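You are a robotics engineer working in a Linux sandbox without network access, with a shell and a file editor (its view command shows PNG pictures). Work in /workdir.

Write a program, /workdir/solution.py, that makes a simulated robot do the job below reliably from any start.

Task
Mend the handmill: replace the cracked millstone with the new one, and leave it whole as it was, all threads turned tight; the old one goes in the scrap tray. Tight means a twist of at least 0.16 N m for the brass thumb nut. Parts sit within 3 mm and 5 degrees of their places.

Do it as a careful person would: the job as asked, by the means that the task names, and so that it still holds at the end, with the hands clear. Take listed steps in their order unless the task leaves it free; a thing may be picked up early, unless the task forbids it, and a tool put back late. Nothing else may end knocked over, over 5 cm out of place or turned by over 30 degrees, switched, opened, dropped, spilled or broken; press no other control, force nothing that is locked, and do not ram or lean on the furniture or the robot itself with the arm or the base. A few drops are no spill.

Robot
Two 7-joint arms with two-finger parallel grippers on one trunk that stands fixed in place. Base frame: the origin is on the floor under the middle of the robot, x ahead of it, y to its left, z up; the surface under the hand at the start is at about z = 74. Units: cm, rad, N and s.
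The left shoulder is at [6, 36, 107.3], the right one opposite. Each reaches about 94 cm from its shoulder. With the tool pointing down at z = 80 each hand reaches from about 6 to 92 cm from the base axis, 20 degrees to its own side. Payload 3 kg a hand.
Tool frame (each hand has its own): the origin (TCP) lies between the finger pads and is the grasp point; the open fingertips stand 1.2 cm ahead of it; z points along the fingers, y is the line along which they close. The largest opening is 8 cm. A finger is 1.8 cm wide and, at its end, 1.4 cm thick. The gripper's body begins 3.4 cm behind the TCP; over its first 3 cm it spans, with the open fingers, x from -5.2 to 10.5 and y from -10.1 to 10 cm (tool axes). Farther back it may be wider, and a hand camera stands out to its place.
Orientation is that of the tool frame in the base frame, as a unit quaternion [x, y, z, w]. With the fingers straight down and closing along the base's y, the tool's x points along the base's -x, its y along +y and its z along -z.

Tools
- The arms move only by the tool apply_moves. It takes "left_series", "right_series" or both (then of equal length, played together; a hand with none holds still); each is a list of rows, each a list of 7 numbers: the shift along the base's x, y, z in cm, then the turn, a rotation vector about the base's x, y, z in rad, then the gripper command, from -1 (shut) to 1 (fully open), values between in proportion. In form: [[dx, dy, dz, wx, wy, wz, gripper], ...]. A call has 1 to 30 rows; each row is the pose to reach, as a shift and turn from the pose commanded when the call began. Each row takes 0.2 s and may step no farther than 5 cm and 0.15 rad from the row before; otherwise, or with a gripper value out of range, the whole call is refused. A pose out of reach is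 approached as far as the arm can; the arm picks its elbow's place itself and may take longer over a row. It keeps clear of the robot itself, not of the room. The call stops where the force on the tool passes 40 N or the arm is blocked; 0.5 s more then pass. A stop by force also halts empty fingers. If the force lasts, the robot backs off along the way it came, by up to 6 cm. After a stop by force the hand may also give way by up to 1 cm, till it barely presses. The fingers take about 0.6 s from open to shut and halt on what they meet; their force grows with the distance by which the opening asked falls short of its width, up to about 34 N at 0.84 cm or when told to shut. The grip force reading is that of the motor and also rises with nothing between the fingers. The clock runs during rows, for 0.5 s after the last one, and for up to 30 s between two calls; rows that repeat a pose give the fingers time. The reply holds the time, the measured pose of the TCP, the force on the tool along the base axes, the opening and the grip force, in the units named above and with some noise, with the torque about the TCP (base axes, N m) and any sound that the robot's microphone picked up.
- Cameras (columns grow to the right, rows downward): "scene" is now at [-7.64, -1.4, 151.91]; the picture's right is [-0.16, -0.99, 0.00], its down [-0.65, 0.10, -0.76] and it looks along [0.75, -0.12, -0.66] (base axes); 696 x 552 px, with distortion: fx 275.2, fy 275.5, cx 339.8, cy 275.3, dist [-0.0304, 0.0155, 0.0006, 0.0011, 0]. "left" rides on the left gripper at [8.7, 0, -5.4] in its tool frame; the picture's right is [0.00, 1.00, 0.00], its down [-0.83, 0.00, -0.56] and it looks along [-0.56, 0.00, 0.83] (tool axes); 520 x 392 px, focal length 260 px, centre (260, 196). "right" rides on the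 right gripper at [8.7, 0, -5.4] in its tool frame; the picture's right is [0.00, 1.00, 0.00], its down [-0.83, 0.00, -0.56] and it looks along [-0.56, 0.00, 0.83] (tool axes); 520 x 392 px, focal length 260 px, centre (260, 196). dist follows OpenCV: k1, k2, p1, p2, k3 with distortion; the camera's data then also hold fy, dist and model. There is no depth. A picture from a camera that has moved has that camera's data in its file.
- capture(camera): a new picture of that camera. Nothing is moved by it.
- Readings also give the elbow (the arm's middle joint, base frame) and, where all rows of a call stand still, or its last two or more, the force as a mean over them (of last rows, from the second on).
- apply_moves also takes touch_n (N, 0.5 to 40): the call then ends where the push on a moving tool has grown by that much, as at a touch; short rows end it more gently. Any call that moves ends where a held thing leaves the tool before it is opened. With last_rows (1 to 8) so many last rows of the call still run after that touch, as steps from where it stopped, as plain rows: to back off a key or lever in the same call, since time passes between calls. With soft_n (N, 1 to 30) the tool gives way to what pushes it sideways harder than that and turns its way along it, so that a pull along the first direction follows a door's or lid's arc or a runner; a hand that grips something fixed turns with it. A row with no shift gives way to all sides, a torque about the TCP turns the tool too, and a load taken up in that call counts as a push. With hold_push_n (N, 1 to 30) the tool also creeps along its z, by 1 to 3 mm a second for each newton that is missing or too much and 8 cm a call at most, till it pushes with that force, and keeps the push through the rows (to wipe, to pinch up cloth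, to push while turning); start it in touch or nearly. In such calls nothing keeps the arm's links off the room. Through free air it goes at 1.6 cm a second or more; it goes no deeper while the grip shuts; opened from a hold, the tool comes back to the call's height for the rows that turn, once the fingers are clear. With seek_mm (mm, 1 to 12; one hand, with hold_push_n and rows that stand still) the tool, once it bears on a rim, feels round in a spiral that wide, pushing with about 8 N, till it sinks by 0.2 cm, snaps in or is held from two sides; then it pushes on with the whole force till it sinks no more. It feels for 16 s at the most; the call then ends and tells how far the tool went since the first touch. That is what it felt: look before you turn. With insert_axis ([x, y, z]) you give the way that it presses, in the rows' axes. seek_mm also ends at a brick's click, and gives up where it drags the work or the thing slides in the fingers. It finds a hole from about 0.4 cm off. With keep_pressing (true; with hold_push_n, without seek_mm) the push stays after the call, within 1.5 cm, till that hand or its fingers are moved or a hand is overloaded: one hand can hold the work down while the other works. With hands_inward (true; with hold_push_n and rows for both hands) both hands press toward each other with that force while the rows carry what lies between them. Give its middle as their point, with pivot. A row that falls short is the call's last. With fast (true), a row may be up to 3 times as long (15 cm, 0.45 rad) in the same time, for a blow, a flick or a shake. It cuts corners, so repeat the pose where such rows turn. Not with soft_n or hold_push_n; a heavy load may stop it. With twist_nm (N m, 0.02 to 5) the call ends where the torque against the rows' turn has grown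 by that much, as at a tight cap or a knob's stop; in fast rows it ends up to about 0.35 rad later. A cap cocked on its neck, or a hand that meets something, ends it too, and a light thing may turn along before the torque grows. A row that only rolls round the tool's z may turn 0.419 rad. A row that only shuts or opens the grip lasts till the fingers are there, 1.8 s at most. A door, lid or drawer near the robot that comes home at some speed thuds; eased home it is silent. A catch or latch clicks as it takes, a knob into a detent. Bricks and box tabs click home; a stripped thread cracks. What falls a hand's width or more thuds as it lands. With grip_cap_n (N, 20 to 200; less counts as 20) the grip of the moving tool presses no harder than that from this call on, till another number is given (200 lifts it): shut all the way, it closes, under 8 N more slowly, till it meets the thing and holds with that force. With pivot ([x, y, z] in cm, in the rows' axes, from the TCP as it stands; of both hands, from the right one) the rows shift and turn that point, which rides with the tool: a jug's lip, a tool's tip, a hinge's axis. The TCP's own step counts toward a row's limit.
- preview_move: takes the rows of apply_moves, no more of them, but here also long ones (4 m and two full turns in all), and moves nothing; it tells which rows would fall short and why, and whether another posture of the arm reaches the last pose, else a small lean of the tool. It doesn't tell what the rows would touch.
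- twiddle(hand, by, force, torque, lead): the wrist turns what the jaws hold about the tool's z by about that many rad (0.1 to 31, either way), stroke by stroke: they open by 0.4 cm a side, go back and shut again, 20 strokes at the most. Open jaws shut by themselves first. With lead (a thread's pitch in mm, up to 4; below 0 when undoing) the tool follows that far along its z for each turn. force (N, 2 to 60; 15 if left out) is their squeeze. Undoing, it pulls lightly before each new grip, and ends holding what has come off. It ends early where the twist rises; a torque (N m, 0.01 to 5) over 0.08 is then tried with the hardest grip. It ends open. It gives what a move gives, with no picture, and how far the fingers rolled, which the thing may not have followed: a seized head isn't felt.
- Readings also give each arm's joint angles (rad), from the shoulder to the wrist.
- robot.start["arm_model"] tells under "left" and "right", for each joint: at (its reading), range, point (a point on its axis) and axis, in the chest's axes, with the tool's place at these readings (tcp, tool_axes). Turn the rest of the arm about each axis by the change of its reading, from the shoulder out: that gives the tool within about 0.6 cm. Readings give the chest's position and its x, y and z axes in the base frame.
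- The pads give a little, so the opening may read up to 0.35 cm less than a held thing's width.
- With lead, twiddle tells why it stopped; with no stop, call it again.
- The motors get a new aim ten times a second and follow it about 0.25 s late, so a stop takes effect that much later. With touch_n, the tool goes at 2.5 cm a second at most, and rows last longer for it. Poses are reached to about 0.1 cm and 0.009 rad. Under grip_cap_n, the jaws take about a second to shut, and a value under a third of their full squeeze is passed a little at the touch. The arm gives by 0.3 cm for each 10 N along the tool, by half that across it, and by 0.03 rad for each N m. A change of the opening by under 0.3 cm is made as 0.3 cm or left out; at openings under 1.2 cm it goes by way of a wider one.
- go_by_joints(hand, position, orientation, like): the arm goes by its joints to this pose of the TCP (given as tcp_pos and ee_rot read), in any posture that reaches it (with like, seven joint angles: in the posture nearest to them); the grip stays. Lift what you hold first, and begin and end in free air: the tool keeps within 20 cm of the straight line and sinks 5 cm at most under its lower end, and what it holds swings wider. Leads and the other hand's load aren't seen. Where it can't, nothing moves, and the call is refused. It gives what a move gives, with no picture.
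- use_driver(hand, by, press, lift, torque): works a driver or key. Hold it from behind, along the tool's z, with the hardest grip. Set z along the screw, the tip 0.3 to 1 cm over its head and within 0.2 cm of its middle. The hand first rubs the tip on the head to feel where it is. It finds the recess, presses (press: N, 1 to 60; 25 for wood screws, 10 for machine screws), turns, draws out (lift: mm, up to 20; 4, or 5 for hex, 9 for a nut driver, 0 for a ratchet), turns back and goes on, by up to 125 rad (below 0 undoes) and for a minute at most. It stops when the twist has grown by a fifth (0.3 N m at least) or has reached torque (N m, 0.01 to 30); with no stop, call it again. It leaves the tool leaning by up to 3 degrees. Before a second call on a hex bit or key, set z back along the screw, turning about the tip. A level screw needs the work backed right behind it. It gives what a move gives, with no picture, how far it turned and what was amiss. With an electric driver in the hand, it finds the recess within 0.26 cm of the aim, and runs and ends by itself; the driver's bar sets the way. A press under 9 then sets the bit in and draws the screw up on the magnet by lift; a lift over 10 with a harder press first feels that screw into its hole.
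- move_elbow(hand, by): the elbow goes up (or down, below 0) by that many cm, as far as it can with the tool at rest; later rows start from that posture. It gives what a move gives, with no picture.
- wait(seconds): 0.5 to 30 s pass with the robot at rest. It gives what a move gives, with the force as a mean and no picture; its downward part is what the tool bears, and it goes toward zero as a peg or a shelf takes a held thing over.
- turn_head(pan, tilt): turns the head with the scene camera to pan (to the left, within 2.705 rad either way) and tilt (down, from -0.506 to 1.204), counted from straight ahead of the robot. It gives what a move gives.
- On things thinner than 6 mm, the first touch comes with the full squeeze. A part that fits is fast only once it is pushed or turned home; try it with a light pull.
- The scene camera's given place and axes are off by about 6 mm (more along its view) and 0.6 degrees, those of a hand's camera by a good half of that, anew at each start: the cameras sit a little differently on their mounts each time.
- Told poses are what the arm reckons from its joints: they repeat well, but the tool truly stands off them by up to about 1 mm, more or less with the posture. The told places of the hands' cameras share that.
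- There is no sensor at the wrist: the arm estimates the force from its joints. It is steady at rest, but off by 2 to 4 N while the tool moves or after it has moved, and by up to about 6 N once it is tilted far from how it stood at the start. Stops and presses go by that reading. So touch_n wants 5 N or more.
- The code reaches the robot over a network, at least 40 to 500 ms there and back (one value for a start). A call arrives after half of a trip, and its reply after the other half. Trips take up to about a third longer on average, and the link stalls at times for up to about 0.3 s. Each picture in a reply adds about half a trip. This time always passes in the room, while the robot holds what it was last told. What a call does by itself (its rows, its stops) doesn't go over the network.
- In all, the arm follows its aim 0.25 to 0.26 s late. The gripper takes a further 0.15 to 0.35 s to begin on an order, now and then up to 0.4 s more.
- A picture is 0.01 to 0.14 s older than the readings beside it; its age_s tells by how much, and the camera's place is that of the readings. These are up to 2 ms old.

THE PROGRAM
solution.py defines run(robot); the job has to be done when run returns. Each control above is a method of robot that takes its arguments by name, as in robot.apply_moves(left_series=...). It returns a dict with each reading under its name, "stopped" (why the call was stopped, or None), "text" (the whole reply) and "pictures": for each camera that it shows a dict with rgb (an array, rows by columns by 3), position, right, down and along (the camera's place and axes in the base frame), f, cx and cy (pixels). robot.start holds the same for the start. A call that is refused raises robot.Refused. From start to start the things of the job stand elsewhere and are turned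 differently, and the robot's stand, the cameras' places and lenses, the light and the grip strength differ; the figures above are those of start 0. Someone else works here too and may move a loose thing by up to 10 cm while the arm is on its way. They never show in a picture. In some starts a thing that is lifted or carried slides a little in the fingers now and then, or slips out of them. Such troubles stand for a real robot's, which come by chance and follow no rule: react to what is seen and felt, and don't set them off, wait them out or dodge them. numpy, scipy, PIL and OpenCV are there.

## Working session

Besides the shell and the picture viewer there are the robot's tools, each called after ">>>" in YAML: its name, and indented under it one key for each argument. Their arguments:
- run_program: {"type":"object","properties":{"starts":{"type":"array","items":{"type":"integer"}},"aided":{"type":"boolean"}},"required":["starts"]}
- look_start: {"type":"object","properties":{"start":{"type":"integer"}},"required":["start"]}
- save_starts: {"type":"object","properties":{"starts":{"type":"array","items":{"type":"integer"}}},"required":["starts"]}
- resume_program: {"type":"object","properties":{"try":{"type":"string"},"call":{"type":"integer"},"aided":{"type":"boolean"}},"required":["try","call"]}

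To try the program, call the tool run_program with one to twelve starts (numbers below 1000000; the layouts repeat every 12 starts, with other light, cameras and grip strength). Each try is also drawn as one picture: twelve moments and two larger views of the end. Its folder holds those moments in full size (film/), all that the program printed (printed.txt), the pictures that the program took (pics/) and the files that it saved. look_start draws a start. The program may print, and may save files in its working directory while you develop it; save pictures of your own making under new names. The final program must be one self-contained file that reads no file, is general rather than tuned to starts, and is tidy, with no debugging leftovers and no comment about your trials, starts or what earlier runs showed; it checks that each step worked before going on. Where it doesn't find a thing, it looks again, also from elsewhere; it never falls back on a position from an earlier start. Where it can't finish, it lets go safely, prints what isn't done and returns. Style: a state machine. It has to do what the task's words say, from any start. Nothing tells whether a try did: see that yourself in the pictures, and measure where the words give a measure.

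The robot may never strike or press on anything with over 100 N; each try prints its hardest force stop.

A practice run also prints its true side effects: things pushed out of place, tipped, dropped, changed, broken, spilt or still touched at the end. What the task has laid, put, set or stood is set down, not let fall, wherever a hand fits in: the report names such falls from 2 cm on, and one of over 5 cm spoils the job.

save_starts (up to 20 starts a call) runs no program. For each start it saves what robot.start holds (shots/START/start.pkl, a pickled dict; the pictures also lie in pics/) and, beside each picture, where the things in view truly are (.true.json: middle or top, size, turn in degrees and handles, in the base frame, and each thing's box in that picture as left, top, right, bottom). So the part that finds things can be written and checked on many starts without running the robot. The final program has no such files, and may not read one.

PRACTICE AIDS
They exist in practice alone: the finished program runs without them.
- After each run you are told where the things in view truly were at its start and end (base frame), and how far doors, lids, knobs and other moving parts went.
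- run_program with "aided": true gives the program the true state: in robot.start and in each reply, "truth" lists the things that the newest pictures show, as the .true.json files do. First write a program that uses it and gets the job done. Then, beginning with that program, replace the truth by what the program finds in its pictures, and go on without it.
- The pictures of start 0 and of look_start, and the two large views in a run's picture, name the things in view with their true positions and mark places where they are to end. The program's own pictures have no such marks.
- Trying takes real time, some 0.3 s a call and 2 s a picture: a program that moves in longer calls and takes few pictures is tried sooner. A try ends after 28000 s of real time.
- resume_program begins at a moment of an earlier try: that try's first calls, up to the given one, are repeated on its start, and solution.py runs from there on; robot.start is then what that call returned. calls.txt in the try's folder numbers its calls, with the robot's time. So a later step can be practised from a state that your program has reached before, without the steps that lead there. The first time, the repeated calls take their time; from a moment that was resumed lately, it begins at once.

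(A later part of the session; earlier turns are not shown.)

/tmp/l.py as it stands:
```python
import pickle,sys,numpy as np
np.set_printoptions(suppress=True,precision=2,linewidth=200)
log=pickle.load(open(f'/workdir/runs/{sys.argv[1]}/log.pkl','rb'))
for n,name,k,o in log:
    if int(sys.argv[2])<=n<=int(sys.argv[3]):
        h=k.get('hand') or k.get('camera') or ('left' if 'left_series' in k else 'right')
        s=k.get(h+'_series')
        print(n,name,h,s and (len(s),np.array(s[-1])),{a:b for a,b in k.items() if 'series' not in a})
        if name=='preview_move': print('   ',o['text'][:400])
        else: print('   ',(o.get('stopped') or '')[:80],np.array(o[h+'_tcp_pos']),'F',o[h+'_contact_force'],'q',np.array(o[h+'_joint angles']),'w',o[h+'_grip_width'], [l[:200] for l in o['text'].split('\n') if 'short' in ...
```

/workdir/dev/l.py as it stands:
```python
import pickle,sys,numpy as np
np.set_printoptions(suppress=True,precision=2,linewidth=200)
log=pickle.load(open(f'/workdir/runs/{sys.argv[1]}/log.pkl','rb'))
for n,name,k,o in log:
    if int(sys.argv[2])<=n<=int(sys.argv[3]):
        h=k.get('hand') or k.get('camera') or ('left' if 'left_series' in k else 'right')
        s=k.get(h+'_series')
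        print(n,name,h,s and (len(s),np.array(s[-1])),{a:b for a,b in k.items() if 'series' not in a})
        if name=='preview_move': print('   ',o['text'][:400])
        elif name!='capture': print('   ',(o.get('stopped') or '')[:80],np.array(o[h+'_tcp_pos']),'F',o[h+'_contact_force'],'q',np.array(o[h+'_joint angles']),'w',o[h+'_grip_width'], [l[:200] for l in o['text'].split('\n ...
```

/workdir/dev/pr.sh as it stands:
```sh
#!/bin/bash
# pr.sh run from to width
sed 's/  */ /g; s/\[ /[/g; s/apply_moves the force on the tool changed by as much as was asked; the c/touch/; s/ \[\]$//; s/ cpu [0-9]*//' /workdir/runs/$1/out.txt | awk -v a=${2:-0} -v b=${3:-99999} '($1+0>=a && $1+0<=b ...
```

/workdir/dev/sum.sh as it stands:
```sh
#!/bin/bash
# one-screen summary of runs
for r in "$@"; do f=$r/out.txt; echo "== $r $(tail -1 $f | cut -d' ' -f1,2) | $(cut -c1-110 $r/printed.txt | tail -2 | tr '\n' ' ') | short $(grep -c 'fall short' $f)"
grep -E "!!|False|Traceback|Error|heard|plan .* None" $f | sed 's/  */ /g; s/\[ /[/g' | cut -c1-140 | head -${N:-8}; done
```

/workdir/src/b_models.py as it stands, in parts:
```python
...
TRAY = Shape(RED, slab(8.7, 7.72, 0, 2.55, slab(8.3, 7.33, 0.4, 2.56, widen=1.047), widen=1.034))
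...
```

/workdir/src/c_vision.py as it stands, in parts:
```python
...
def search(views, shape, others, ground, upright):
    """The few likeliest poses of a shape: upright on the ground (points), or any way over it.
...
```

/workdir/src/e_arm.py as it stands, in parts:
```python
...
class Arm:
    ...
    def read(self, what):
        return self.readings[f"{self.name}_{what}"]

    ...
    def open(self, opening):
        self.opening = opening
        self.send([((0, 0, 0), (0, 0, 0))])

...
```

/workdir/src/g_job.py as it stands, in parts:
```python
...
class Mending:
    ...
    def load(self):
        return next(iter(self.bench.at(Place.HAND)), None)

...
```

>>> run_program:
  starts: [204,205,206,207,208,209,210,211,212,213,214,215]

```text
start 204: the program ran to its end; ended at 637 s after 318 calls; force stops 0; side effects: none; picture: runs/017_start204/film.png
truly, at the start (base frame, cm): new millstone middle [83.9, 13.8, 76.2], turned 167.0 degrees; wooden handmill crank middle [73.0, -8.0, 84.9], turned -90.0 degrees; tin handmill hopper middle [73.0, -5.0, 85.8], turned -90.0 degrees; brass thumb nut middle [73.0, -5.0, 89.7], turned -90.0 degrees; cracked millstone middle [73.0, -5.0, 81.2], turned -90.0 degrees; scrap top [73.4, -29.3, 74.4], turned -84.0 degrees
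truly, at the end (base frame, cm): new millstone middle [73.0, -5.1, 81.2], turned 179.0 degrees; wooden handmill crank middle [73.0, -8.0, 84.9], turned -90.0 degrees; tin handmill hopper middle [73.0, -5.0, 85.8], turned -91.0 degrees; brass thumb nut middle [73.0, -5.0, 89.7], turned -64.0 degrees; cracked millstone middle [73.0, -28.8, 76.6], turned -129.0 degrees; scrap top [73.4, -29.3, 74.4], turned -84.0 degrees; scrap tray middle [73.4, -29.3, 75.3], turned -84.0 degrees
The mill is whole and tight with the new stone in it; the cracked one is in the scrap tray.

start 205: the program ran to its end; ended at 607 s after 318 calls; force stops 0; side effects: none; picture: runs/017_start205/film.png
truly, at the start (base frame, cm): new millstone middle [75.7, 37.1, 76.2], turned 8.0 degrees; wooden handmill crank middle [73.0, 7.0, 84.9], turned -90.0 degrees; tin handmill hopper middle [73.0, 10.0, 85.8], turned -90.0 degrees; brass thumb nut middle [73.0, 10.0, 89.7], turned -90.0 degrees; cracked millstone middle [73.0, 10.0, 81.2], turned -90.0 degrees; scrap top [81.2, -20.4, 74.4], turned -95.0 degrees
truly, at the end (base frame, cm): new millstone middle [73.0, 10.0, 81.2], turned 0.0 degrees; wooden handmill crank middle [73.0, 7.0, 84.9], turned -90.0 degrees; tin handmill hopper middle [73.0, 10.0, 85.8], turned -90.0 degrees; brass thumb nut middle [73.0, 10.0, 89.7], turned -62.0 degrees; cracked millstone middle [81.4, -20.6, 76.6], turned -117.0 degrees; scrap top [81.2, -20.4, 74.4], turned -95.0 degrees
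The mill is whole and tight with the new stone in it; the cracked one is in the scrap tray.

start 206: the program ran to its end; ended at 647 s after 319 calls; force stops 0; side effects: none; picture: runs/017_start206/film.png
truly, at the start (base frame, cm): new millstone middle [65.1, 21.6, 76.2], turned 154.0 degrees; wooden handmill crank middle [73.0, -3.0, 84.9], turned -90.0 degrees; tin handmill hopper middle [73.0, 0.0, 85.8], turned -90.0 degrees; brass thumb nut middle [73.0, 0.0, 89.7], turned -90.0 degrees; cracked millstone middle [73.0, 0.0, 81.2], turned -90.0 degrees; scrap top [76.8, -25.0, 74.4], turned -117.0 degrees; scrap tray middle [76.8, -25.0, 75.3], turned -117.0 degrees
truly, at the end (base frame, cm): new millstone middle [72.9, 0.0, 81.2], turned 90.0 degrees; wooden handmill crank middle [73.0, -2.9, 84.9], turned -89.0 degrees; tin handmill hopper middle [72.9, 0.0, 85.8], turned -91.0 degrees; brass thumb nut middle [73.0, 0.0, 89.7], turned -83.0 degrees; cracked millstone middle [76.9, -25.5, 76.6], turned -117.0 degrees; scrap top [76.8, -25.0, 74.4], turned -117.0 degrees
The mill is whole and tight with the new stone in it; the cracked one is in the scrap tray.

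start 207: the program ran to its end; ended at 720 s after 373 calls; force stops 0; side effects: none; picture: runs/017_start207/film.png
truly, at the start (base frame, cm): new millstone middle [73.1, 25.9, 76.2], turned -154.0 degrees; wooden handmill crank middle [73.0, -3.0, 84.9], turned -90.0 degrees; tin handmill hopper middle [73.0, 0.0, 85.8], turned -90.0 degrees; brass thumb nut middle [73.0, 0.0, 89.7], turned -90.0 degrees; cracked millstone middle [73.0, 0.0, 81.2], turned -90.0 degrees; scrap top [78.0, -21.7, 74.4], turned -87.0 degrees
truly, at the end (base frame, cm): new millstone middle [73.0, 0.0, 81.2], turned 180.0 degrees; wooden handmill crank middle [73.0, -3.0, 84.9], turned -90.0 degrees; tin handmill hopper middle [72.9, 0.0, 85.8], turned -90.0 degrees; brass thumb nut middle [73.0, 0.0, 89.7], turned -4.0 degrees; cracked millstone middle [77.9, -21.6, 76.6], turned -109.0 degrees; scrap top [78.0, -21.7, 74.4], turned -87.0 degrees
The mill is whole and tight with the new stone in it; the cracked one is in the scrap tray.

start 208: the program ran to its end; ended at 1722 s after 852 calls; force stops 0; side effects: pw hopper on the floor; picture: runs/017_start208/film.png
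truly, at the start (base frame, cm): new millstone middle [67.0, 22.8, 76.2], turned -60.0 degrees; wooden handmill crank middle [73.0, -3.0, 84.9], turned -90.0 degrees; tin handmill hopper middle [73.0, 0.0, 85.8], turned -90.0 degrees; brass thumb nut middle [73.0, 0.0, 89.7], turned -90.0 degrees; cracked millstone middle [73.0, 0.0, 81.2], turned -90.0 degrees; scrap top [70.7, -30.1, 74.4], turned -89.0 degrees; scrap tray middle [70.7, -30.1, 75.3], turned -89.0 degrees
truly, at the end (base frame, cm): new millstone middle [73.0, 0.0, 81.2], turned -180.0 degrees; wooden handmill crank middle [73.1, -2.9, 84.9], turned -89.0 degrees; brass thumb nut middle [77.9, 16.1, 74.8], turned 159.0 degrees; cracked millstone middle [66.0, -56.0, 76.2], turned -94.0 degrees; scrap top [70.7, -30.1, 74.4], turned -89.0 degrees; scrap tray middle [70.7, -30.1, 75.3], turned -89.0 degrees
Not finished, because moving the cracked stone again and again doesn't help: the hopper isn't in the mill; the thumb nut isn't in the mill; the cracked stone isn't in the tray; the nut hasn't been tightened.

start 209: the program ran to its end; ended at 1330 s after 564 calls; force stops 0; side effects: none; picture: runs/017_start209/film.png
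truly, at the start (base frame, cm): new millstone middle [78.3, 10.0, 76.2], turned 59.0 degrees; wooden handmill crank middle [73.0, -13.0, 84.9], turned -90.0 degrees; tin handmill hopper middle [73.0, -10.0, 85.8], turned -90.0 degrees; brass thumb nut middle [73.0, -10.0, 89.7], turned -90.0 degrees; cracked millstone middle [73.0, -10.0, 81.2], turned -90.0 degrees; scrap top [73.8, -40.4, 74.4], turned -94.0 degrees
truly, at the end (base frame, cm): new millstone middle [73.0, -10.0, 81.2], turned 0.0 degrees; wooden handmill crank middle [73.1, -13.0, 84.9], turned -89.0 degrees; tin handmill hopper middle [73.0, -10.0, 85.8], turned -90.0 degrees; brass thumb nut middle [73.0, -10.0, 89.7], turned -4.0 degrees; cracked millstone middle [73.9, -40.4, 76.6], turned -116.0 degrees; scrap top [73.8, -40.4, 74.4], turned -94.0 degrees
The mill is whole and tight with the new stone in it; the cracked one is in the scrap tray.

start 210: the program ran to its end; ended at 598 s after 303 calls; force stops 0; side effects: none; picture: runs/017_start210/film.png
truly, at the start (base frame, cm): new millstone middle [67.4, 32.2, 76.2], turned 50.0 degrees; wooden handmill crank middle [73.0, 7.0, 84.9], turned -90.0 degrees; tin handmill hopper middle [73.0, 10.0, 85.8], turned -90.0 degrees; brass thumb nut middle [73.0, 10.0, 89.7], turned -90.0 degrees; cracked millstone middle [73.0, 10.0, 81.2], turned -90.0 degrees; scrap top [75.0, -16.7, 74.4], turned -71.0 degrees
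truly, at the end (base frame, cm): new millstone middle [72.9, 10.0, 81.2], turned -90.0 degrees; wooden handmill crank middle [73.0, 7.1, 84.9], turned -90.0 degrees; tin handmill hopper middle [73.0, 9.9, 85.8], turned -89.0 degrees; brass thumb nut middle [73.0, 10.0, 89.7], turned -40.0 degrees; cracked millstone middle [75.0, -16.9, 76.6], turned -116.0 degrees; scrap top [75.0, -16.7, 74.4], turned -71.0 degrees
The mill is whole and tight with the new stone in it; the cracked one is in the scrap tray.

start 211: the program ran to its end; ended at 702 s after 323 calls; force stops 0; side effects: none; picture: runs/017_start211/film.png
truly, at the start (base frame, cm): new millstone middle [71.6, 25.9, 76.2], turned -49.0 degrees; wooden handmill crank middle [78.0, 2.0, 84.9], turned -90.0 degrees; tin handmill hopper middle [78.0, 5.0, 85.8], turned -90.0 degrees; brass thumb nut middle [78.0, 5.0, 89.7], turned -90.0 degrees; cracked millstone middle [78.0, 5.0, 81.2], turned -90.0 degrees; scrap top [73.5, -24.5, 74.4], turned -64.0 degrees; scrap tray middle [73.5, -24.5, 75.3], turned -64.0 degrees
truly, at the end (base frame, cm): new millstone middle [78.0, 5.0, 81.2], turned -90.0 degrees; wooden handmill crank middle [78.0, 2.1, 84.9], turned -91.0 degrees; tin handmill hopper middle [78.0, 4.9, 85.8], turned -89.0 degrees; brass thumb nut middle [78.0, 5.0, 89.7], turned -78.0 degrees; cracked millstone middle [73.3, -24.8, 76.6], turned -109.0 degrees; scrap top [73.5, -24.5, 74.4], turned -64.0 degrees; scrap tray middle [73.5, -24.5, 75.3], turned -64.0 degrees
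The mill is whole and tight with the new stone in it; the cracked one is in the scrap tray.

start 212: the program ran to its end; ended at 677 s after 310 calls; force stops 0; side effects: none; picture: runs/017_start212/film.png
truly, at the start (base frame, cm): new millstone middle [67.9, 21.0, 76.2], turned 11.0 degrees; wooden handmill crank middle [73.0, -3.0, 84.9], turned -90.0 degrees; tin handmill hopper middle [73.0, 0.0, 85.8], turned -90.0 degrees; brass thumb nut middle [73.0, 0.0, 89.7], turned -90.0 degrees; cracked millstone middle [73.0, 0.0, 81.2], turned -90.0 degrees; scrap top [67.1, -24.6, 74.4], turned -82.0 degrees; scrap tray middle [67.1, -24.6, 75.3], turned -82.0 degrees
truly, at the end (base frame, cm): new millstone middle [73.1, -0.1, 81.2], turned -90.0 degrees; wooden handmill crank middle [73.1, -3.0, 84.9], turned -90.0 degrees; tin handmill hopper middle [73.0, -0.1, 85.8], turned -89.0 degrees; brass thumb nut middle [73.0, 0.0, 89.7], turned -66.0 degrees; cracked millstone middle [67.4, -24.6, 76.6], turned -104.0 degrees; scrap top [67.1, -24.6, 74.4], turned -82.0 degrees; scrap tray middle [67.1, -24.6, 75.3], turned -82.0 degrees
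The mill is whole and tight with the new stone in it; the cracked one is in the scrap tray.

start 213: the program ran to its end; ended at 718 s after 314 calls; force stops 0; side effects: none; picture: runs/017_start213/film.png
truly, at the start (base frame, cm): new millstone middle [66.9, 29.8, 76.2], turned -53.0 degrees; wooden handmill crank middle [73.0, -3.0, 84.9], turned -90.0 degrees; tin handmill hopper middle [73.0, 0.0, 85.8], turned -90.0 degrees; brass thumb nut middle [73.0, 0.0, 89.7], turned -90.0 degrees; cracked millstone middle [73.0, 0.0, 81.2], turned -90.0 degrees; scrap top [82.2, -28.6, 74.4], turned -59.0 degrees
truly, at the end (base frame, cm): new millstone middle [73.0, -0.1, 81.2], turned 180.0 degrees; wooden handmill crank middle [72.9, -3.0, 84.9], turned -90.0 degrees; tin handmill hopper middle [73.0, 0.0, 85.8], turned -90.0 degrees; brass thumb nut middle [73.0, 0.0, 89.7], turned -66.0 degrees; cracked millstone middle [82.0, -28.1, 76.6], turned -127.0 degrees; scrap top [82.2, -28.6, 74.4], turned -59.0 degrees
The mill is whole and tight with the new stone in it; the cracked one is in the scrap tray.

start 214: the program ran to its end; ended at 668 s after 313 calls; force stops 0; side effects: none; picture: runs/017_start214/film.png
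truly, at the start (base frame, cm): new millstone middle [66.0, 25.4, 76.2], turned 84.0 degrees; wooden handmill crank middle [73.0, -3.0, 84.9], turned -90.0 degrees; tin handmill hopper middle [73.0, 0.0, 85.8], turned -90.0 degrees; brass thumb nut middle [73.0, 0.0, 89.7], turned -90.0 degrees; cracked millstone middle [73.0, 0.0, 81.2], turned -90.0 degrees; scrap top [72.1, -27.0, 74.4], turned -61.0 degrees; scrap tray middle [72.1, -27.0, 75.3], turned -61.0 degrees
truly, at the end (base frame, cm): new millstone middle [73.0, 0.0, 81.2], turned 0.0 degrees; wooden handmill crank middle [73.0, -2.9, 84.9], turned -91.0 degrees; tin handmill hopper middle [72.9, 0.0, 85.8], turned -90.0 degrees; brass thumb nut middle [73.0, 0.0, 89.7], turned -63.0 degrees; cracked millstone middle [72.0, -26.9, 76.6], turned -129.0 degrees; scrap top [72.1, -27.0, 74.4], turned -61.0 degrees; scrap tray middle [72.1, -27.0, 75.3], turned -61.0 degrees
The mill is whole and tight with the new stone in it; the cracked one is in the scrap tray.

start 215: the program ran to its end; ended at 770 s after 389 calls; force stops 0; side effects: none; picture: runs/017_start215/film.png
truly, at the start (base frame, cm): new millstone middle [74.2, 33.2, 76.2], turned 133.0 degrees; wooden handmill crank middle [73.0, 2.0, 84.9], turned -90.0 degrees; tin handmill hopper middle [73.0, 5.0, 85.8], turned -90.0 degrees; brass thumb nut middle [73.0, 5.0, 89.7], turned -90.0 degrees; cracked millstone middle [73.0, 5.0, 81.2], turned -90.0 degrees; scrap top [67.0, -25.4, 74.4], turned -76.0 degrees; scrap tray middle [67.0, -25.4, 75.3], turned -76.0 degrees
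truly, at the end (base frame, cm): new millstone middle [73.0, 5.0, 81.2], turned 90.0 degrees; wooden handmill crank middle [73.0, 2.0, 84.9], turned -90.0 degrees; tin handmill hopper middle [73.0, 4.9, 85.8], turned -89.0 degrees; brass thumb nut middle [73.0, 5.0, 89.7], turned 22.0 degrees; cracked millstone middle [67.0, -25.5, 76.6], turned -122.0 degrees; scrap top [67.0, -25.4, 74.4], turned -76.0 degrees; scrap tray middle [67.0, -25.4, 75.3], turned -76.0 degrees
The mill is whole and tight with the new stone in it; the cracked one is in the scrap tray.
```

```bash
cd /workdir; N=7 dev/sum.sh runs/017_start* | sed 's/The mill is whole.*tray\./OK/' | cut -c1-130; grep -h INSPECT runs/017*/out.txt | tr '\n' ';'
```

```text
== runs/017_start204 314 629 | OK  | short 0
== runs/017_start205 314 600 | OK  | short 0
== runs/017_start206 315 639 | OK  | short 0
== runs/017_start207 369 713 | OK  | short 0
172 334 heard: thud
172 334 !! Trouble('a part slipped from the fingers')
291 536 confirm thumb nut False UNKNOWN sup 0.05 ag 0.11 [74.02 -40.03 74.91] yaw 0.7 tilt 0.0
291 536 !! Trouble('the thumb nut is no longer where it was')
== runs/017_start208 846 1713 | Not finished, because moving the cracked stone again and again doesn't help: the hopper isn't in t
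102 213 !! Trouble('a part slipped from the fingers')
149 314 !! Trouble('a part slipped from the fingers')
292 606 !! Trouble('a part slipped from the fingers')
317 656 heard: thud
317 656 !! Trouble('a part slipped from the fingers')
345 709 heard: thud
345 709 !! Trouble('a part slipped from the fingers')
== runs/017_start209 560 1321 | OK  | short 0
422 984 !! Trouble('a part slipped from the fingers')
== runs/017_start210 299 592 | OK  | short 0
== runs/017_start211 319 695 | OK  | short 0
== runs/017_start212 306 668 | OK  | short 0
== runs/017_start213 310 709 | OK  | short 0
== runs/017_start214 309 661 | OK  | short 0
== runs/017_start215 385 764 | OK  | short 0
190 360 confirm crank False UNKNOWN sup 0.07 ag 0.21 [79.97 -15.93 77.75] yaw -90.0 tilt 0.0
264 484 !! Trouble('a part slipped from the fingers')
306 594 confirm thumb nut False UNKNOWN sup 0.08 ag 0.27 [73.6 24.69 76.8 ] yaw -106.2 tilt 0.0
308 620 INSPECT cpu 26 mem 225;306 587 INSPECT cpu 26 mem 232;309 629 INSPECT cpu 26 mem 230;365 708 INSPECT cpu 37 mem 263;300 705 INSPECT cpu 27 mem 238;556 1313 INSPECT cpu 50 mem 268;291 578 INSPECT cpu 25 mem 211;311 679 INSPECT cpu 26 mem 241;300 656 INSPECT cpu 28 mem 249;304 697 INSPECT cpu 26 mem 242;303 652 INSPECT cpu 26 mem 245;377 752 INSPECT cpu 84 mem 248;
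```

```bash
cd /workdir; dev/pr.sh 017_start208 76 520 150 | grep -E "plan |locate|!!|False|heard|short|left the tool" | sed 's/stop apply_moves stopped in//; s/ g \[/ g[/; s/tip 0 cpu_.*//' | head -64
```

```text
86 177 plan hopper TABLE left pick [73.07 -0.15 88.18 0. -0. -1.18] put [80. 34. 79.48 -0. -0. -1.18] g[0. 0. 5.4] op 2.7 
102 213  row 15 (left hand): the held thing left the tool; [80.04 33.98 83. ] F [1.0, -0.7, 0.4]
102 213 !! Trouble('a part slipped from the fingers')
112 232 locate hopper True sup 0.57 ag 1.49 [84.73 36.58 77.01] yaw 93.0 tilt 63.1
116 244 plan hopper TABLE left pick [87.07 37.89 78.18 0.02 -0.17 -2.65] put [80.07 35.85 80. -1.13 -0.54 2.02] g[0.07 -0.16 5.92] op 4.2 
140 295 plan crank TABLE right pick [73.06 -8.15 87.37 -0. -0. 3.14] put [68.95 -16. 80.28 0. -0. 1.57] g[8. 0. 6.2] op 4.4 
149 314  row 16 (right hand): the held thing left the tool [73. -8.02 94.87] F [-1.3, 0.3, 2.5]
149 314 !! Trouble('a part slipped from the fingers')
162 338 locate crank True sup 0.61 ag 1.57 [75.7 -4.76 85.46] yaw -64.6 tilt 24.4
166 350 plan crank TABLE right pick [78.24 -9.76 85.68 0.45 -0.02 0.38] put [79.44 -46.16 80.28 -0.28 -0.13 -1.13] g[8. 0. 6.2] op 4.4 
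194 411 plan cracked stone TRAY right pick [72.47 -0.03 83.02 -0. -0.63 3.14] put [69.77 -30.11 78.35 -0.23 -0.59 2.77] g[-0. -0.62 3.95] op 7.0 tip 
219 465 plan new stone MILL left pick [67.54 22.11 77.95 0.54 0.32 -1.04] put [72.43 -0.06 83.03 -0. -0.63 -3.15] g[-0. -0.62 3.95] op 7.0 
249 525 plan crank MILL right pick [79.53 -46.12 80.32 0. 0. 2. ] put [73.13 -8.13 87.4 -0. 0. 3.15] g[8. 0. 6.2] op 4.4 
284 592 plan hopper MILL left pick [80.02 36.04 80.01 -0. -0. -0.7 ] put [73.13 -0.04 88.78 0. -0. 0.78] g[-0. 0. 5.95] op 4.2 
292 606  row 5 (left hand): the held thing left the tool; [80.08 36.01 81.67] F [0.7, 0.1, -1.8]
292 606 !! Trouble('a part slipped from the fingers')
302 625 locate hopper True sup 0.74 ag 1.90 [80.01 35.99 76.95] yaw 3.1 tilt 0.2
307 637 plan hopper MILL left pick [80.02 35.99 79.9 -0. -0. -1.12] put [73.13 -0.04 88.78 0. -0. 0.39] g[-0. 0. 5.95] op 4.2 
317 656  row 19 (left hand): the held thing left the tool; [80.01 35.96 91.84] F [1.0, 0.7, -1.2]
317 656 heard: thud
317 656 !! Trouble('a part slipped from the fingers')
326 671 locate hopper True sup 0.76 ag 1.96 [79.75 39.54 76.94] yaw -0.7 tilt 0.4
331 683 plan hopper MILL left pick [79.77 39.53 79.89 -0. -0. -0.41] put [73.13 -0.04 88.78 0. -0. 1.17] g[-0. 0. 5.95] op 4.2 
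345 709  row 4 (left hand): the held thing left the tool; [78.62 32.72 98.32] F [-0.9, 0.0, -0.9]
345 709 heard: thud
345 709 !! Trouble('a part slipped from the fingers')
346 711 heard: thud, thud, thud, thud
354 721 locate hopper True sup 0.31 ag 1.01 [89.67 13.55 83.2 ] yaw 61.5 tilt 73.2
363 743 locate hopper False sup 0.00 ag 0.00 [73.82 23.6 69.56] yaw -8.0 tilt 72.4
373 766 locate hopper True sup 0.43 ag 1.25 [69.32 -30.51 76.28] yaw 69.5 tilt 155.9
383 779 plan hopper TABLE right pick [70.22 -30.26 79.39 -0.17 -0.52 -0.09] put [71.09 -51.33 76.97 0.39 -0.86 -2.71] g[0.31 -0.31 -0.22] op 6.7 tip 
392 800 plan hopper TABLE right pick [70.53 -30.37 79.05 -0.33 -0.95 2.82] put [73.35 -52.79 77.48 0.47 -0.11 1.34] g[0. 0. 0.1] op 6.7 tip 80 cpu_ 9
403 835 plan hopper TABLE right pick [70.41 -30.3 78.67 -0.04 -0.31 -0.17] put [73.69 -52.88 78.31 1.24 -0.13 -1.68] g[0. 0. 0.1] op 6.7 tip 90 cpu_ 
410 862 plan hopper TABLE right pick [70.07 -30.26 78.84 0.14 0.11 2.65] put [66.84 -51.34 78.31 -1.15 -0.5 1.98] g[0. 0. 0.1] op 6.7 tip 90 cpu_ 133
421 893 plan hopper TABLE right pick [70. -30.12 79.18 -0.4 -0.87 2.67] put [70.92 -51.02 78.37 0.22 -0.66 0.32] g[-0.17 0.41 -0.22] op 6.7 tip 86 cp
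438 953 !! Trouble("the right hand didn't get through: stopped in row 5 (right hand): the force on the tool changed by as much as was asked; the comma
440 954 plan hopper TABLE right pick [69.65 -51.54 82.88 0.07 -0.33 0.43] put [75.44 -54.54 78.53 0.46 0.13 1.96] g[-0.76 1.72 -1.44] op 5.2 tip 76 c
444 963 !! Trouble("the right hand didn't get through: stopped in row 4 (right hand): the force on the tool changed by as much as was asked; the comma
446 964 plan hopper TABLE right pick [75.38 -54.49 82.72 0.38 0.1 1.95] put [69.5 -51.42 77.98 0.13 -0.46 0.37] g[-0.88 2.19 -1.14] op 5.2 tip 68 cpu
450 973 !! Trouble("the right hand didn't get through: stopped in row 3 (right hand): the force on the tool changed by as much as was asked; the comma
452 975 plan hopper TABLE right pick [69.54 -51.42 82.61 0.15 -0.49 0.37] put [75.46 -54.41 78.46 0.46 0.14 1.95] g[-0.79 1.74 -1.3 ] op 5.2 tip 75 c
456 984 !! Trouble("the right hand didn't get through: stopped in row 5 (right hand): the force on the tool changed by as much as was asked; the comma
458 986 plan hopper TABLE right pick [75.44 -54.36 82.7 0.45 0.13 1.99] put [72.62 -53.76 78.41 -0.46 -0.13 -1.15] g[-0.8 1.73 -1.09] op 5.2 tip 74 c
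460 990  row 7 (right hand): the held thing left the tool; [74.82 -54.22 83.72] F [0.3, 1.7, 3.3]
460 990 !! Trouble('a part slipped from the fingers')
470 1009 locate hopper True sup 0.38 ag 1.15 [75.74 -48.1 75.76] yaw -110.4 tilt 155.9
475 1023 plan hopper TABLE right pick [74.8 -47.37 78.41 0.95 0.06 -1.18] put [73.14 -50.11 77.48 0.02 -0.48 0.04] g[0. 0. 0.1] op 6.7 tip 80 cpu_ 20
478 1061 locate cracked stone True sup 0.70 ag 1.83 [74.78 -47.41 76.25] yaw -95.6 tilt 0.0
483 1068 plan hopper TABLE right pick [74.73 -47.62 78.98 0.35 -0.15 1.91] put [58.71 -16.02 76.9 0.01 -1.25 3.15] g[0.12 -0.3 -0.34] op 6.7 tip 72 c
486 1086 confirm hopper False UNKNOWN sup 0.29 ag 0.95 [75.76 -48.16 75.83] yaw -112.1 tilt 155.6
493 1099 locate hopper True sup 0.45 ag 1.30 [74.7 -47.42 75.42] yaw 9.2 tilt 178.3
507 1111 plan hopper TABLE right pick [74.76 -47.36 78.32 -0.19 -0.91 2.97] put [59.28 -44.44 76.65 0.15 -0.94 0.16] g[0. 0. 0.1] op 6.7 tip 72 cpu_ 
509 1144 right hand fall short: row 7 (row 7: joint 6 at its end (1 is at the shoulder); short by 0.4 cm and 0.035 rad)
513 1149 right hand fall short: row 5 (row 5: joint 6 at its end (1 is at the shoulder); short by 0.4 cm and 0.0 rad)
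513 1149 !! Trouble('the hand met something on its way to the hopper')
```

```bash
cd /workdir; dev/pr.sh 017_start209 76 520 130 | grep -E "plan |locate|!!|False|heard|short|left the tool" | sed 's/stop apply_moves stopped in//; s/ g \[.*//' | head -24
```

```text
86 198 plan hopper TABLE right pick [73. -10.02 88.76 0. -0. 1.17] put [72. -60. 79.97 0. -0. 1.17]
108 252 plan crank TABLE right pick [73.02 -18.02 87.43 -0. -0. 0. ] put [80.95 -24.01 80.22 -0. -0. -1.57]
131 302 plan cracked stone TRAY right pick [72.39 -10.02 82.99 0. -0.63 3.14] put [73.27 -40.14 78.35 -0.28 -0.56 2.68]
158 365 plan new stone MILL left pick [77.62 9.31 77.95 0.54 -0.32 -2.1 ] put [72.41 -10.04 82.96 0. -0.63 -3.14]
187 433 plan crank MILL right pick [81. -23.99 80.25 0. 0. 1.58] put [72.86 -18.05 87.34 -0. 0. 3.14]
215 489 plan hopper MILL right pick [72. -59.99 79.98 0. -0. 0.39] put [72.99 -10.04 88.8 0. -0. 0.39]
240 543 plan thumb nut MILL right pick [74.09 -25.98 75.39 0. -0. 0.79] put [73. -10.03 90.2 0. -0. 1.18]
307 718 plan thumb nut TABLE right pick [72.99 -10.03 90.2 0. -0. 1.02] put [74. -26. 75.37 0. -0. 1.02]
368 855 plan hopper TABLE left pick [72.81 -10.01 88.73 -0.01 -0.31 -3.16] put [74. 11.83 79.95 0.31 -0.01 -1.59]
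390 911 plan crank TABLE right pick [72.93 -18.03 87.3 0. -0. 0.01] put [80.95 -24.05 80.22 -0. -0. -1.56]
412 960 plan new stone TABLE left pick [72.37 -9.94 82.95 -0.06 -0.63 -3.24] put [77.94 25.39 77.97 0.63 -0.06 -1.67]
422 984  row 7 (left hand): the held thing left the tool; [72.27 -9.98 86.17] F [-1.4, 0.6, 0.5]
422 984 !! Trouble('a part slipped from the fingers')
434 1012 locate new stone True sup 0.64 ag 1.69 [72.99 -10.08 81.16] yaw -179.6 tilt 0.2
438 1026 plan crank MILL right pick [80.95 -24.04 80.26 0. 0. 1.59] put [72.94 -18.03 87.3 -0. 0. 3.15]
463 1080 plan hopper MILL left pick [74. 11.88 79.9 0.31 -0. -1.58] put [72.85 -10.03 88.73 -0. -0.31 -3.14]
495 1148 plan thumb nut MILL right pick [74.05 -25.96 75.39 0. -0. 1.04] put [72.9 -10.02 90.09 0. -0. 1.18]
```

```bash
cd /workdir; dev/pr.sh 017_start209 292 307 130 | grep -E "confirm"; grep -h -A12 INSPECT runs/017*/out.txt | grep -E "confirm (new|crank|hopper)" | awk '{printf "%s:%s ", substr($4,1,1), $(NF-2)}'; echo; cat > /tmp/t.py <<'E'
import glob,re,pickle,numpy as np
from collections import Counter
lifts=Counter()
for r in sorted(glob.glob('/workdir/runs/01[0-9]_*/out.txt')):
    L=open(r).read().split('\n'); part=None; ev=[]
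    for l in L:
        m=re.search(r'plan (.*?) (TABLE|MILL|TRAY|ASTRAY) \w+ pick \[(.*?)\].* g \[(.*?)\]',l)
        if m: part=m[1]; g=float(m[4].split()[2]); z0=float(m[3].split()[2]); g0=g
        if re.search(r' LIFT',l): t0=int(l.split()[1]); lifts[part]+=1
        if 'left the tool' in l and 'TEST' not in l and 'stop' in l and '!!' not in l:
            z=float(re.search(r'\[(.*?)\]',l)[1].split()[2]); ev.append('OUT %s g%.1f dz%.0f t%d'%(part[:7],g,z-z0,int(l.split()[1])-t0))
        m=re.search(r'held \[(.*?)\]',l)
        if m:
            h=float(m[1].split()[2])
            if h-g>0.3: ev.append('slide %s %.1f'%(part[:7],h-g))
            g=h
    if ev: print(r.split('/')[-2],'; '.join(ev[:8]))
print(lifts)
E
python3 /tmp/t.py
```

```text
300 705 confirm thumb nut True MILL sup 0.85 ag 2.11 [72.99 -10.03 89.71] yaw 169.6 tilt 0.0
302 709 confirm scrap tray True TABLE sup 0.57 ag 1.54 [73.77 -40.43 75.31] yaw -93.8 tilt 0.0
302 709 confirm cracked stone True TRAY sup 0.80 ag 2.02 [73.86 -40.42 76.62] yaw -115.9 tilt 0.0
304 712 confirm new stone True MILL sup 0.48 ag 1.36 [72.99 -10.03 81.2 ] yaw 174.7 tilt 0.0
304 712 confirm crank True MILL sup 0.55 ag 1.43 [73.03 -12.98 84.95] yaw -89.1 tilt 0.0
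304 712 confirm hopper True MILL sup 0.72 ag 1.87 [72.99 -10.03 85.8 ] yaw 89.1 tilt 0.0
304 712 confirm thumb nut True MILL sup 0.81 ag 1.98 [72.99 -10.03 89.7 ] yaw 170.9 tilt 0.0
n:-90.8 c:-90.2 h:89.2 n:177.3 c:-89.9 h:90.1 n:-179.4 c:-89.1 h:-89.8 n:179.2 c:-90.4 h:89.8 n:174.7 c:-89.1 h:89.1 n:-179.8 c:-89.4 h:90.3 n:-92.6 c:-89.7 h:90.5 n:86.3 c:-90.6 h:-89.6 n:87.8 c:-89.4 h:91.2 n:-89.3 c:-90.3 h:90.6 n:179.8 c:-90.6 h:90.0 n:90.0 c:-89.5 h:-89.2 Traceback (most recent call last):
  File "/tmp/t.py", line 15, in <module>
    if h-g>0.3: ev.append('slide %s %.1f'%(part[:7],h-g))
         ^
NameError: name 'g' is not defined
```

```bash
cd /workdir; sed -i 's/01\[0-9\]_/01[1-9]_/; s/part=None; ev=\[\]/part=None; ev=[]; g=99/' /tmp/t.py; python3 /tmp/t.py
```

```text
Traceback (most recent call last):
  File "/tmp/t.py", line 15, in <module>
    if h-g>0.3: ev.append('slide %s %.1f'%(part[:7],h-g))
                                           ~~~~^^^^
TypeError: 'NoneType' object is not subscriptable
```

```bash
cd /workdir; sed -i 's/01\[1-9\]_/01[3-9]_/; s/part=None/part=""/' /tmp/t.py; python3 /tmp/t.py; cp /tmp/t.py dev/slips.py; python3 dev/l.py 017_start208 316 317 | cut -c1-330;  python3 dev/l.py 017_start208 342 346 | cut -c1-330; python3 - <<'E'
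import pickle
log=pickle.load(open('/workdir/runs/017_start208/log.pkl','rb'))
print([(n,o.get('left_gripper_force'),o.get('left_grip_width')) for n,_,_,o in log if 338<n<347])
E
```

```text
013_start11 slide hopper 0.5; OUT thumb n g1.4 dz9 t6; slide thumb n 0.3; slide thumb n 0.3
013_start3 OUT crank g6.3 dz3 t15
013_start9 slide thumb n 0.3
015_start8 OUT hopper g6.1 dz4 t6
016_start8 OUT thumb n g1.9 dz2 t1
017_start204 slide hopper 0.4
017_start206 slide crank 1.3; slide hopper 0.6
017_start207 slide new sto 1.8; OUT new sto g5.7 dz20 t13
017_start208 OUT hopper g5.4 dz-5 t20; OUT crank g6.2 dz8 t4; OUT hopper g6.0 dz2 t1; OUT hopper g6.0 dz12 t6; OUT hopper g6.0 dz18 t11; slide hopper 0.3; OUT hopper g-1.1 dz1 t56; slide cracked 1.3
017_start209 OUT new sto g4.0 dz3 t3
017_start212 slide cracked 0.3
017_start215 OUT thumb n g1.3 dz9 t5
Counter({'hopper': 84, 'crank': 67, 'thumb nut': 60, 'cracked stone': 39, 'new stone': 28})
316 capture left None {'camera': 'left'}
317 apply_moves left (21, array([ 0.  ,  0.  , 10.37,  0.  ,  0.  ,  0.  , -1.  ])) {'touch_n': 15}
    stopped in row 19 (left hand): the held thing left the tool; the commanded pose  [80.01 35.96 91.84] F [1.0, 0.7, -1.2] q [-0.08  0.76  0.12  1.33 -0.09  1.05 -1.07] w 0.0 []
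342 capture left None {'camera': 'left'}
343 apply_moves left (21, array([ 0.  ,  0.  , 10.36,  0.  ,  0.  ,  0.  , -1.  ])) {'touch_n': 15}
     [79.73 39.58 92.83] F [-0.3, 0.5, -2.1] q [-0.08  0.74  0.04  1.34 -0.04  1.06 -0.42] w 1.74 []
344 apply_moves left (11, array([ 0.  ,  0.  ,  5.43,  0.  ,  0.  ,  0.  , -1.  ])) {'touch_n': 15}
     [79.78 39.59 98.28] F [1.0, 1.0, -1.7] q [-0.08  0.69  0.04  1.29 -0.03  1.17 -0.42] w 1.74 []
345 apply_moves left (21, array([ -6.72, -39.59,  -0.01,  -0.02,  -0.01,   1.56,  -1.  ])) {}
    stopped in row 4 (left hand): the held thing left the tool; the commanded pose i [78.62 32.72 98.32] F [-0.9, 0.0, -0.9] q [ 0.03  0.64  0.02  1.37 -0.02  1.13 -0.07] w 0.0 []
346 apply_moves left (1, array([0.  , 0.  , 0.  , 0.  , 0.  , 0.  , 0.05])) {}
     [78.65 32.75 98.31] F [1.2, -0.1, -2.0] q [ 0.03  0.64  0.02  1.36 -0.02  1.13 -0.07] w 4.23 []
[(339, 0.1, 4.2), (340, 41.3, 1.74), (341, 41.1, 1.74), (342, None, None), (343, 41.5, 1.74), (344, 40.8, 1.74), (345, 31.5, 0.0), (346, 0.1, 4.23)]
```

```bash
cd /workdir; dev/pr.sh 017_start207 164 190 130 | grep -v -E "DECIDE|FIND|RECOVER|SURVEY"; grep -h -B1 "held" runs/017_start206/out.txt | sed 's/  */ /g' | cut -c1-60 | grep -v -E '^--|mill' | tr '\n' '|' | cut -c1-1800
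```

```text
166 319 confirm new stone True TABLE sup 0.78 ag 1.98 [72.98 25.91 76.13] yaw -153.6 tilt 0.0
167 321 LIFT
169 324 held [0.52 0.06 5.74] w 4.58 sup 0.71 [72.92 25.91 76.86] yaw -153.1 tilt 0.6
169 324 CARRY
172 334 stop apply_moves stopped in row 4 (left hand): the held thing left the tool; [72.43 19.11 98.08] F [-0.8, -1.6, -1.4]
172 334 heard: thud
172 334 !! Trouble('a part slipped from the fingers')
182 349 locate new stone True sup 0.81 ag 2.06 [72.85 20.38 76.13] yaw -162.1 tilt 0.4
186 361 plan new stone MILL left pick [72.28 20.18 77.88 0.19 -0.6 -2.83] put [72.37 -0.09 83.02 -0. -0.63 -3.15] g [0.62 0. 3.95]
186 361 APPROACH
190 370 confirm new stone True TABLE sup 0.84 ag 2.12 [72.87 20.35 76.14] yaw -162.0 tilt 0.0
190 370 GRIP
76 151 LIFT cpu 11|78 153 held [ 0.11 -0.12 1.25] w 3.13 sup 0.71 [73.02 -0.05 |82 168 SET_DOWN cpu 11|83 168 held [-0.01 -0.08 1.3 ] w 3.13 sup 0.82 [77.96 17.81 |101 200 LIFT cpu 15|103 204 held [0.02 0.02 5.99] w 1.76 sup 0.65 [73.02 -0.09 9|106 216 SET_DOWN cpu 15|107 216 held [0.09 0.08 5.94] w 1.76 sup 0.66 [77.93 34.01 8|122 242 LIFT cpu 16|125 248 held [7.95 0.01 6.2 ] w 1.98 sup 0.66 [73.01 -2.9 96|128 260 SET_DOWN cpu 17|129 260 held [7.92 0.11 6.18] w 1.98 sup 0.74 [ 72.03 -44.1 |146 292 LIFT cpu 18|149 299 held [-0.01 -0.56 4.06] w 4.61 sup 0.64 [73.1 -0.07 |152 310 SET_DOWN cpu 18|153 310 held [ 0.01 -0.58 4. ] w 4.61 sup 0.66 [ 77.14 -25.5|170 343 LIFT cpu 20|172 345 held [ 0.57 -0.07 3.93] w 4.61 sup 0.69 [65.13 21.52|175 357 FIT cpu 20|176 357 held [ 0.66 -0.08 3.92] w 4.61 sup 0.73 [73.18 0.03 |179 360 held [ 0.63 -0.08 3.89] w 4.61 sup 0.72 [72.99 -0.04|199 399 LIFT cpu 21|201 401 held [ 7.96 -0.09 7.53] w 2.2 sup 0.70 [ 72.15 -43.8|204 415 FIT cpu 21|205 415 held [ 8.04 -0.07 7.54] w 1.87 sup 0.65 [73.1 -2.8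 9|212 424 held [ 7.99 -0.12 7.61] w 1.87 sup 0.68 [73.14 -2.97|228 450 LIFT cpu 24|230 452 held [0.03 0. 6.05] w 1.73 sup 0.65 [78.13 33.95 79.|234 466 FIT cpu 24|235 466 held [-0.06 -0.01 6.64] w 1.69 sup 0.69 [73.04 -0.09|238 470 held [-0.06 -0.03 6.64] w 1.69 sup 0.74 [72.96 -0.05|257 503 LIFT cpu 25|259 505 held [-0.05 -0.02 1.39] w 3.13 sup 0.78 [77.98 17.97|262 516 FIT cpu 25|264 518 held [ 0.1 -0.12 1.31] w 3.13 sup 0.69 [72.9 -0.02 9|269 523 held [ 0.06 -0.04 1.36] w 3.13 sup 0.69 [72.98 0.05 |
```

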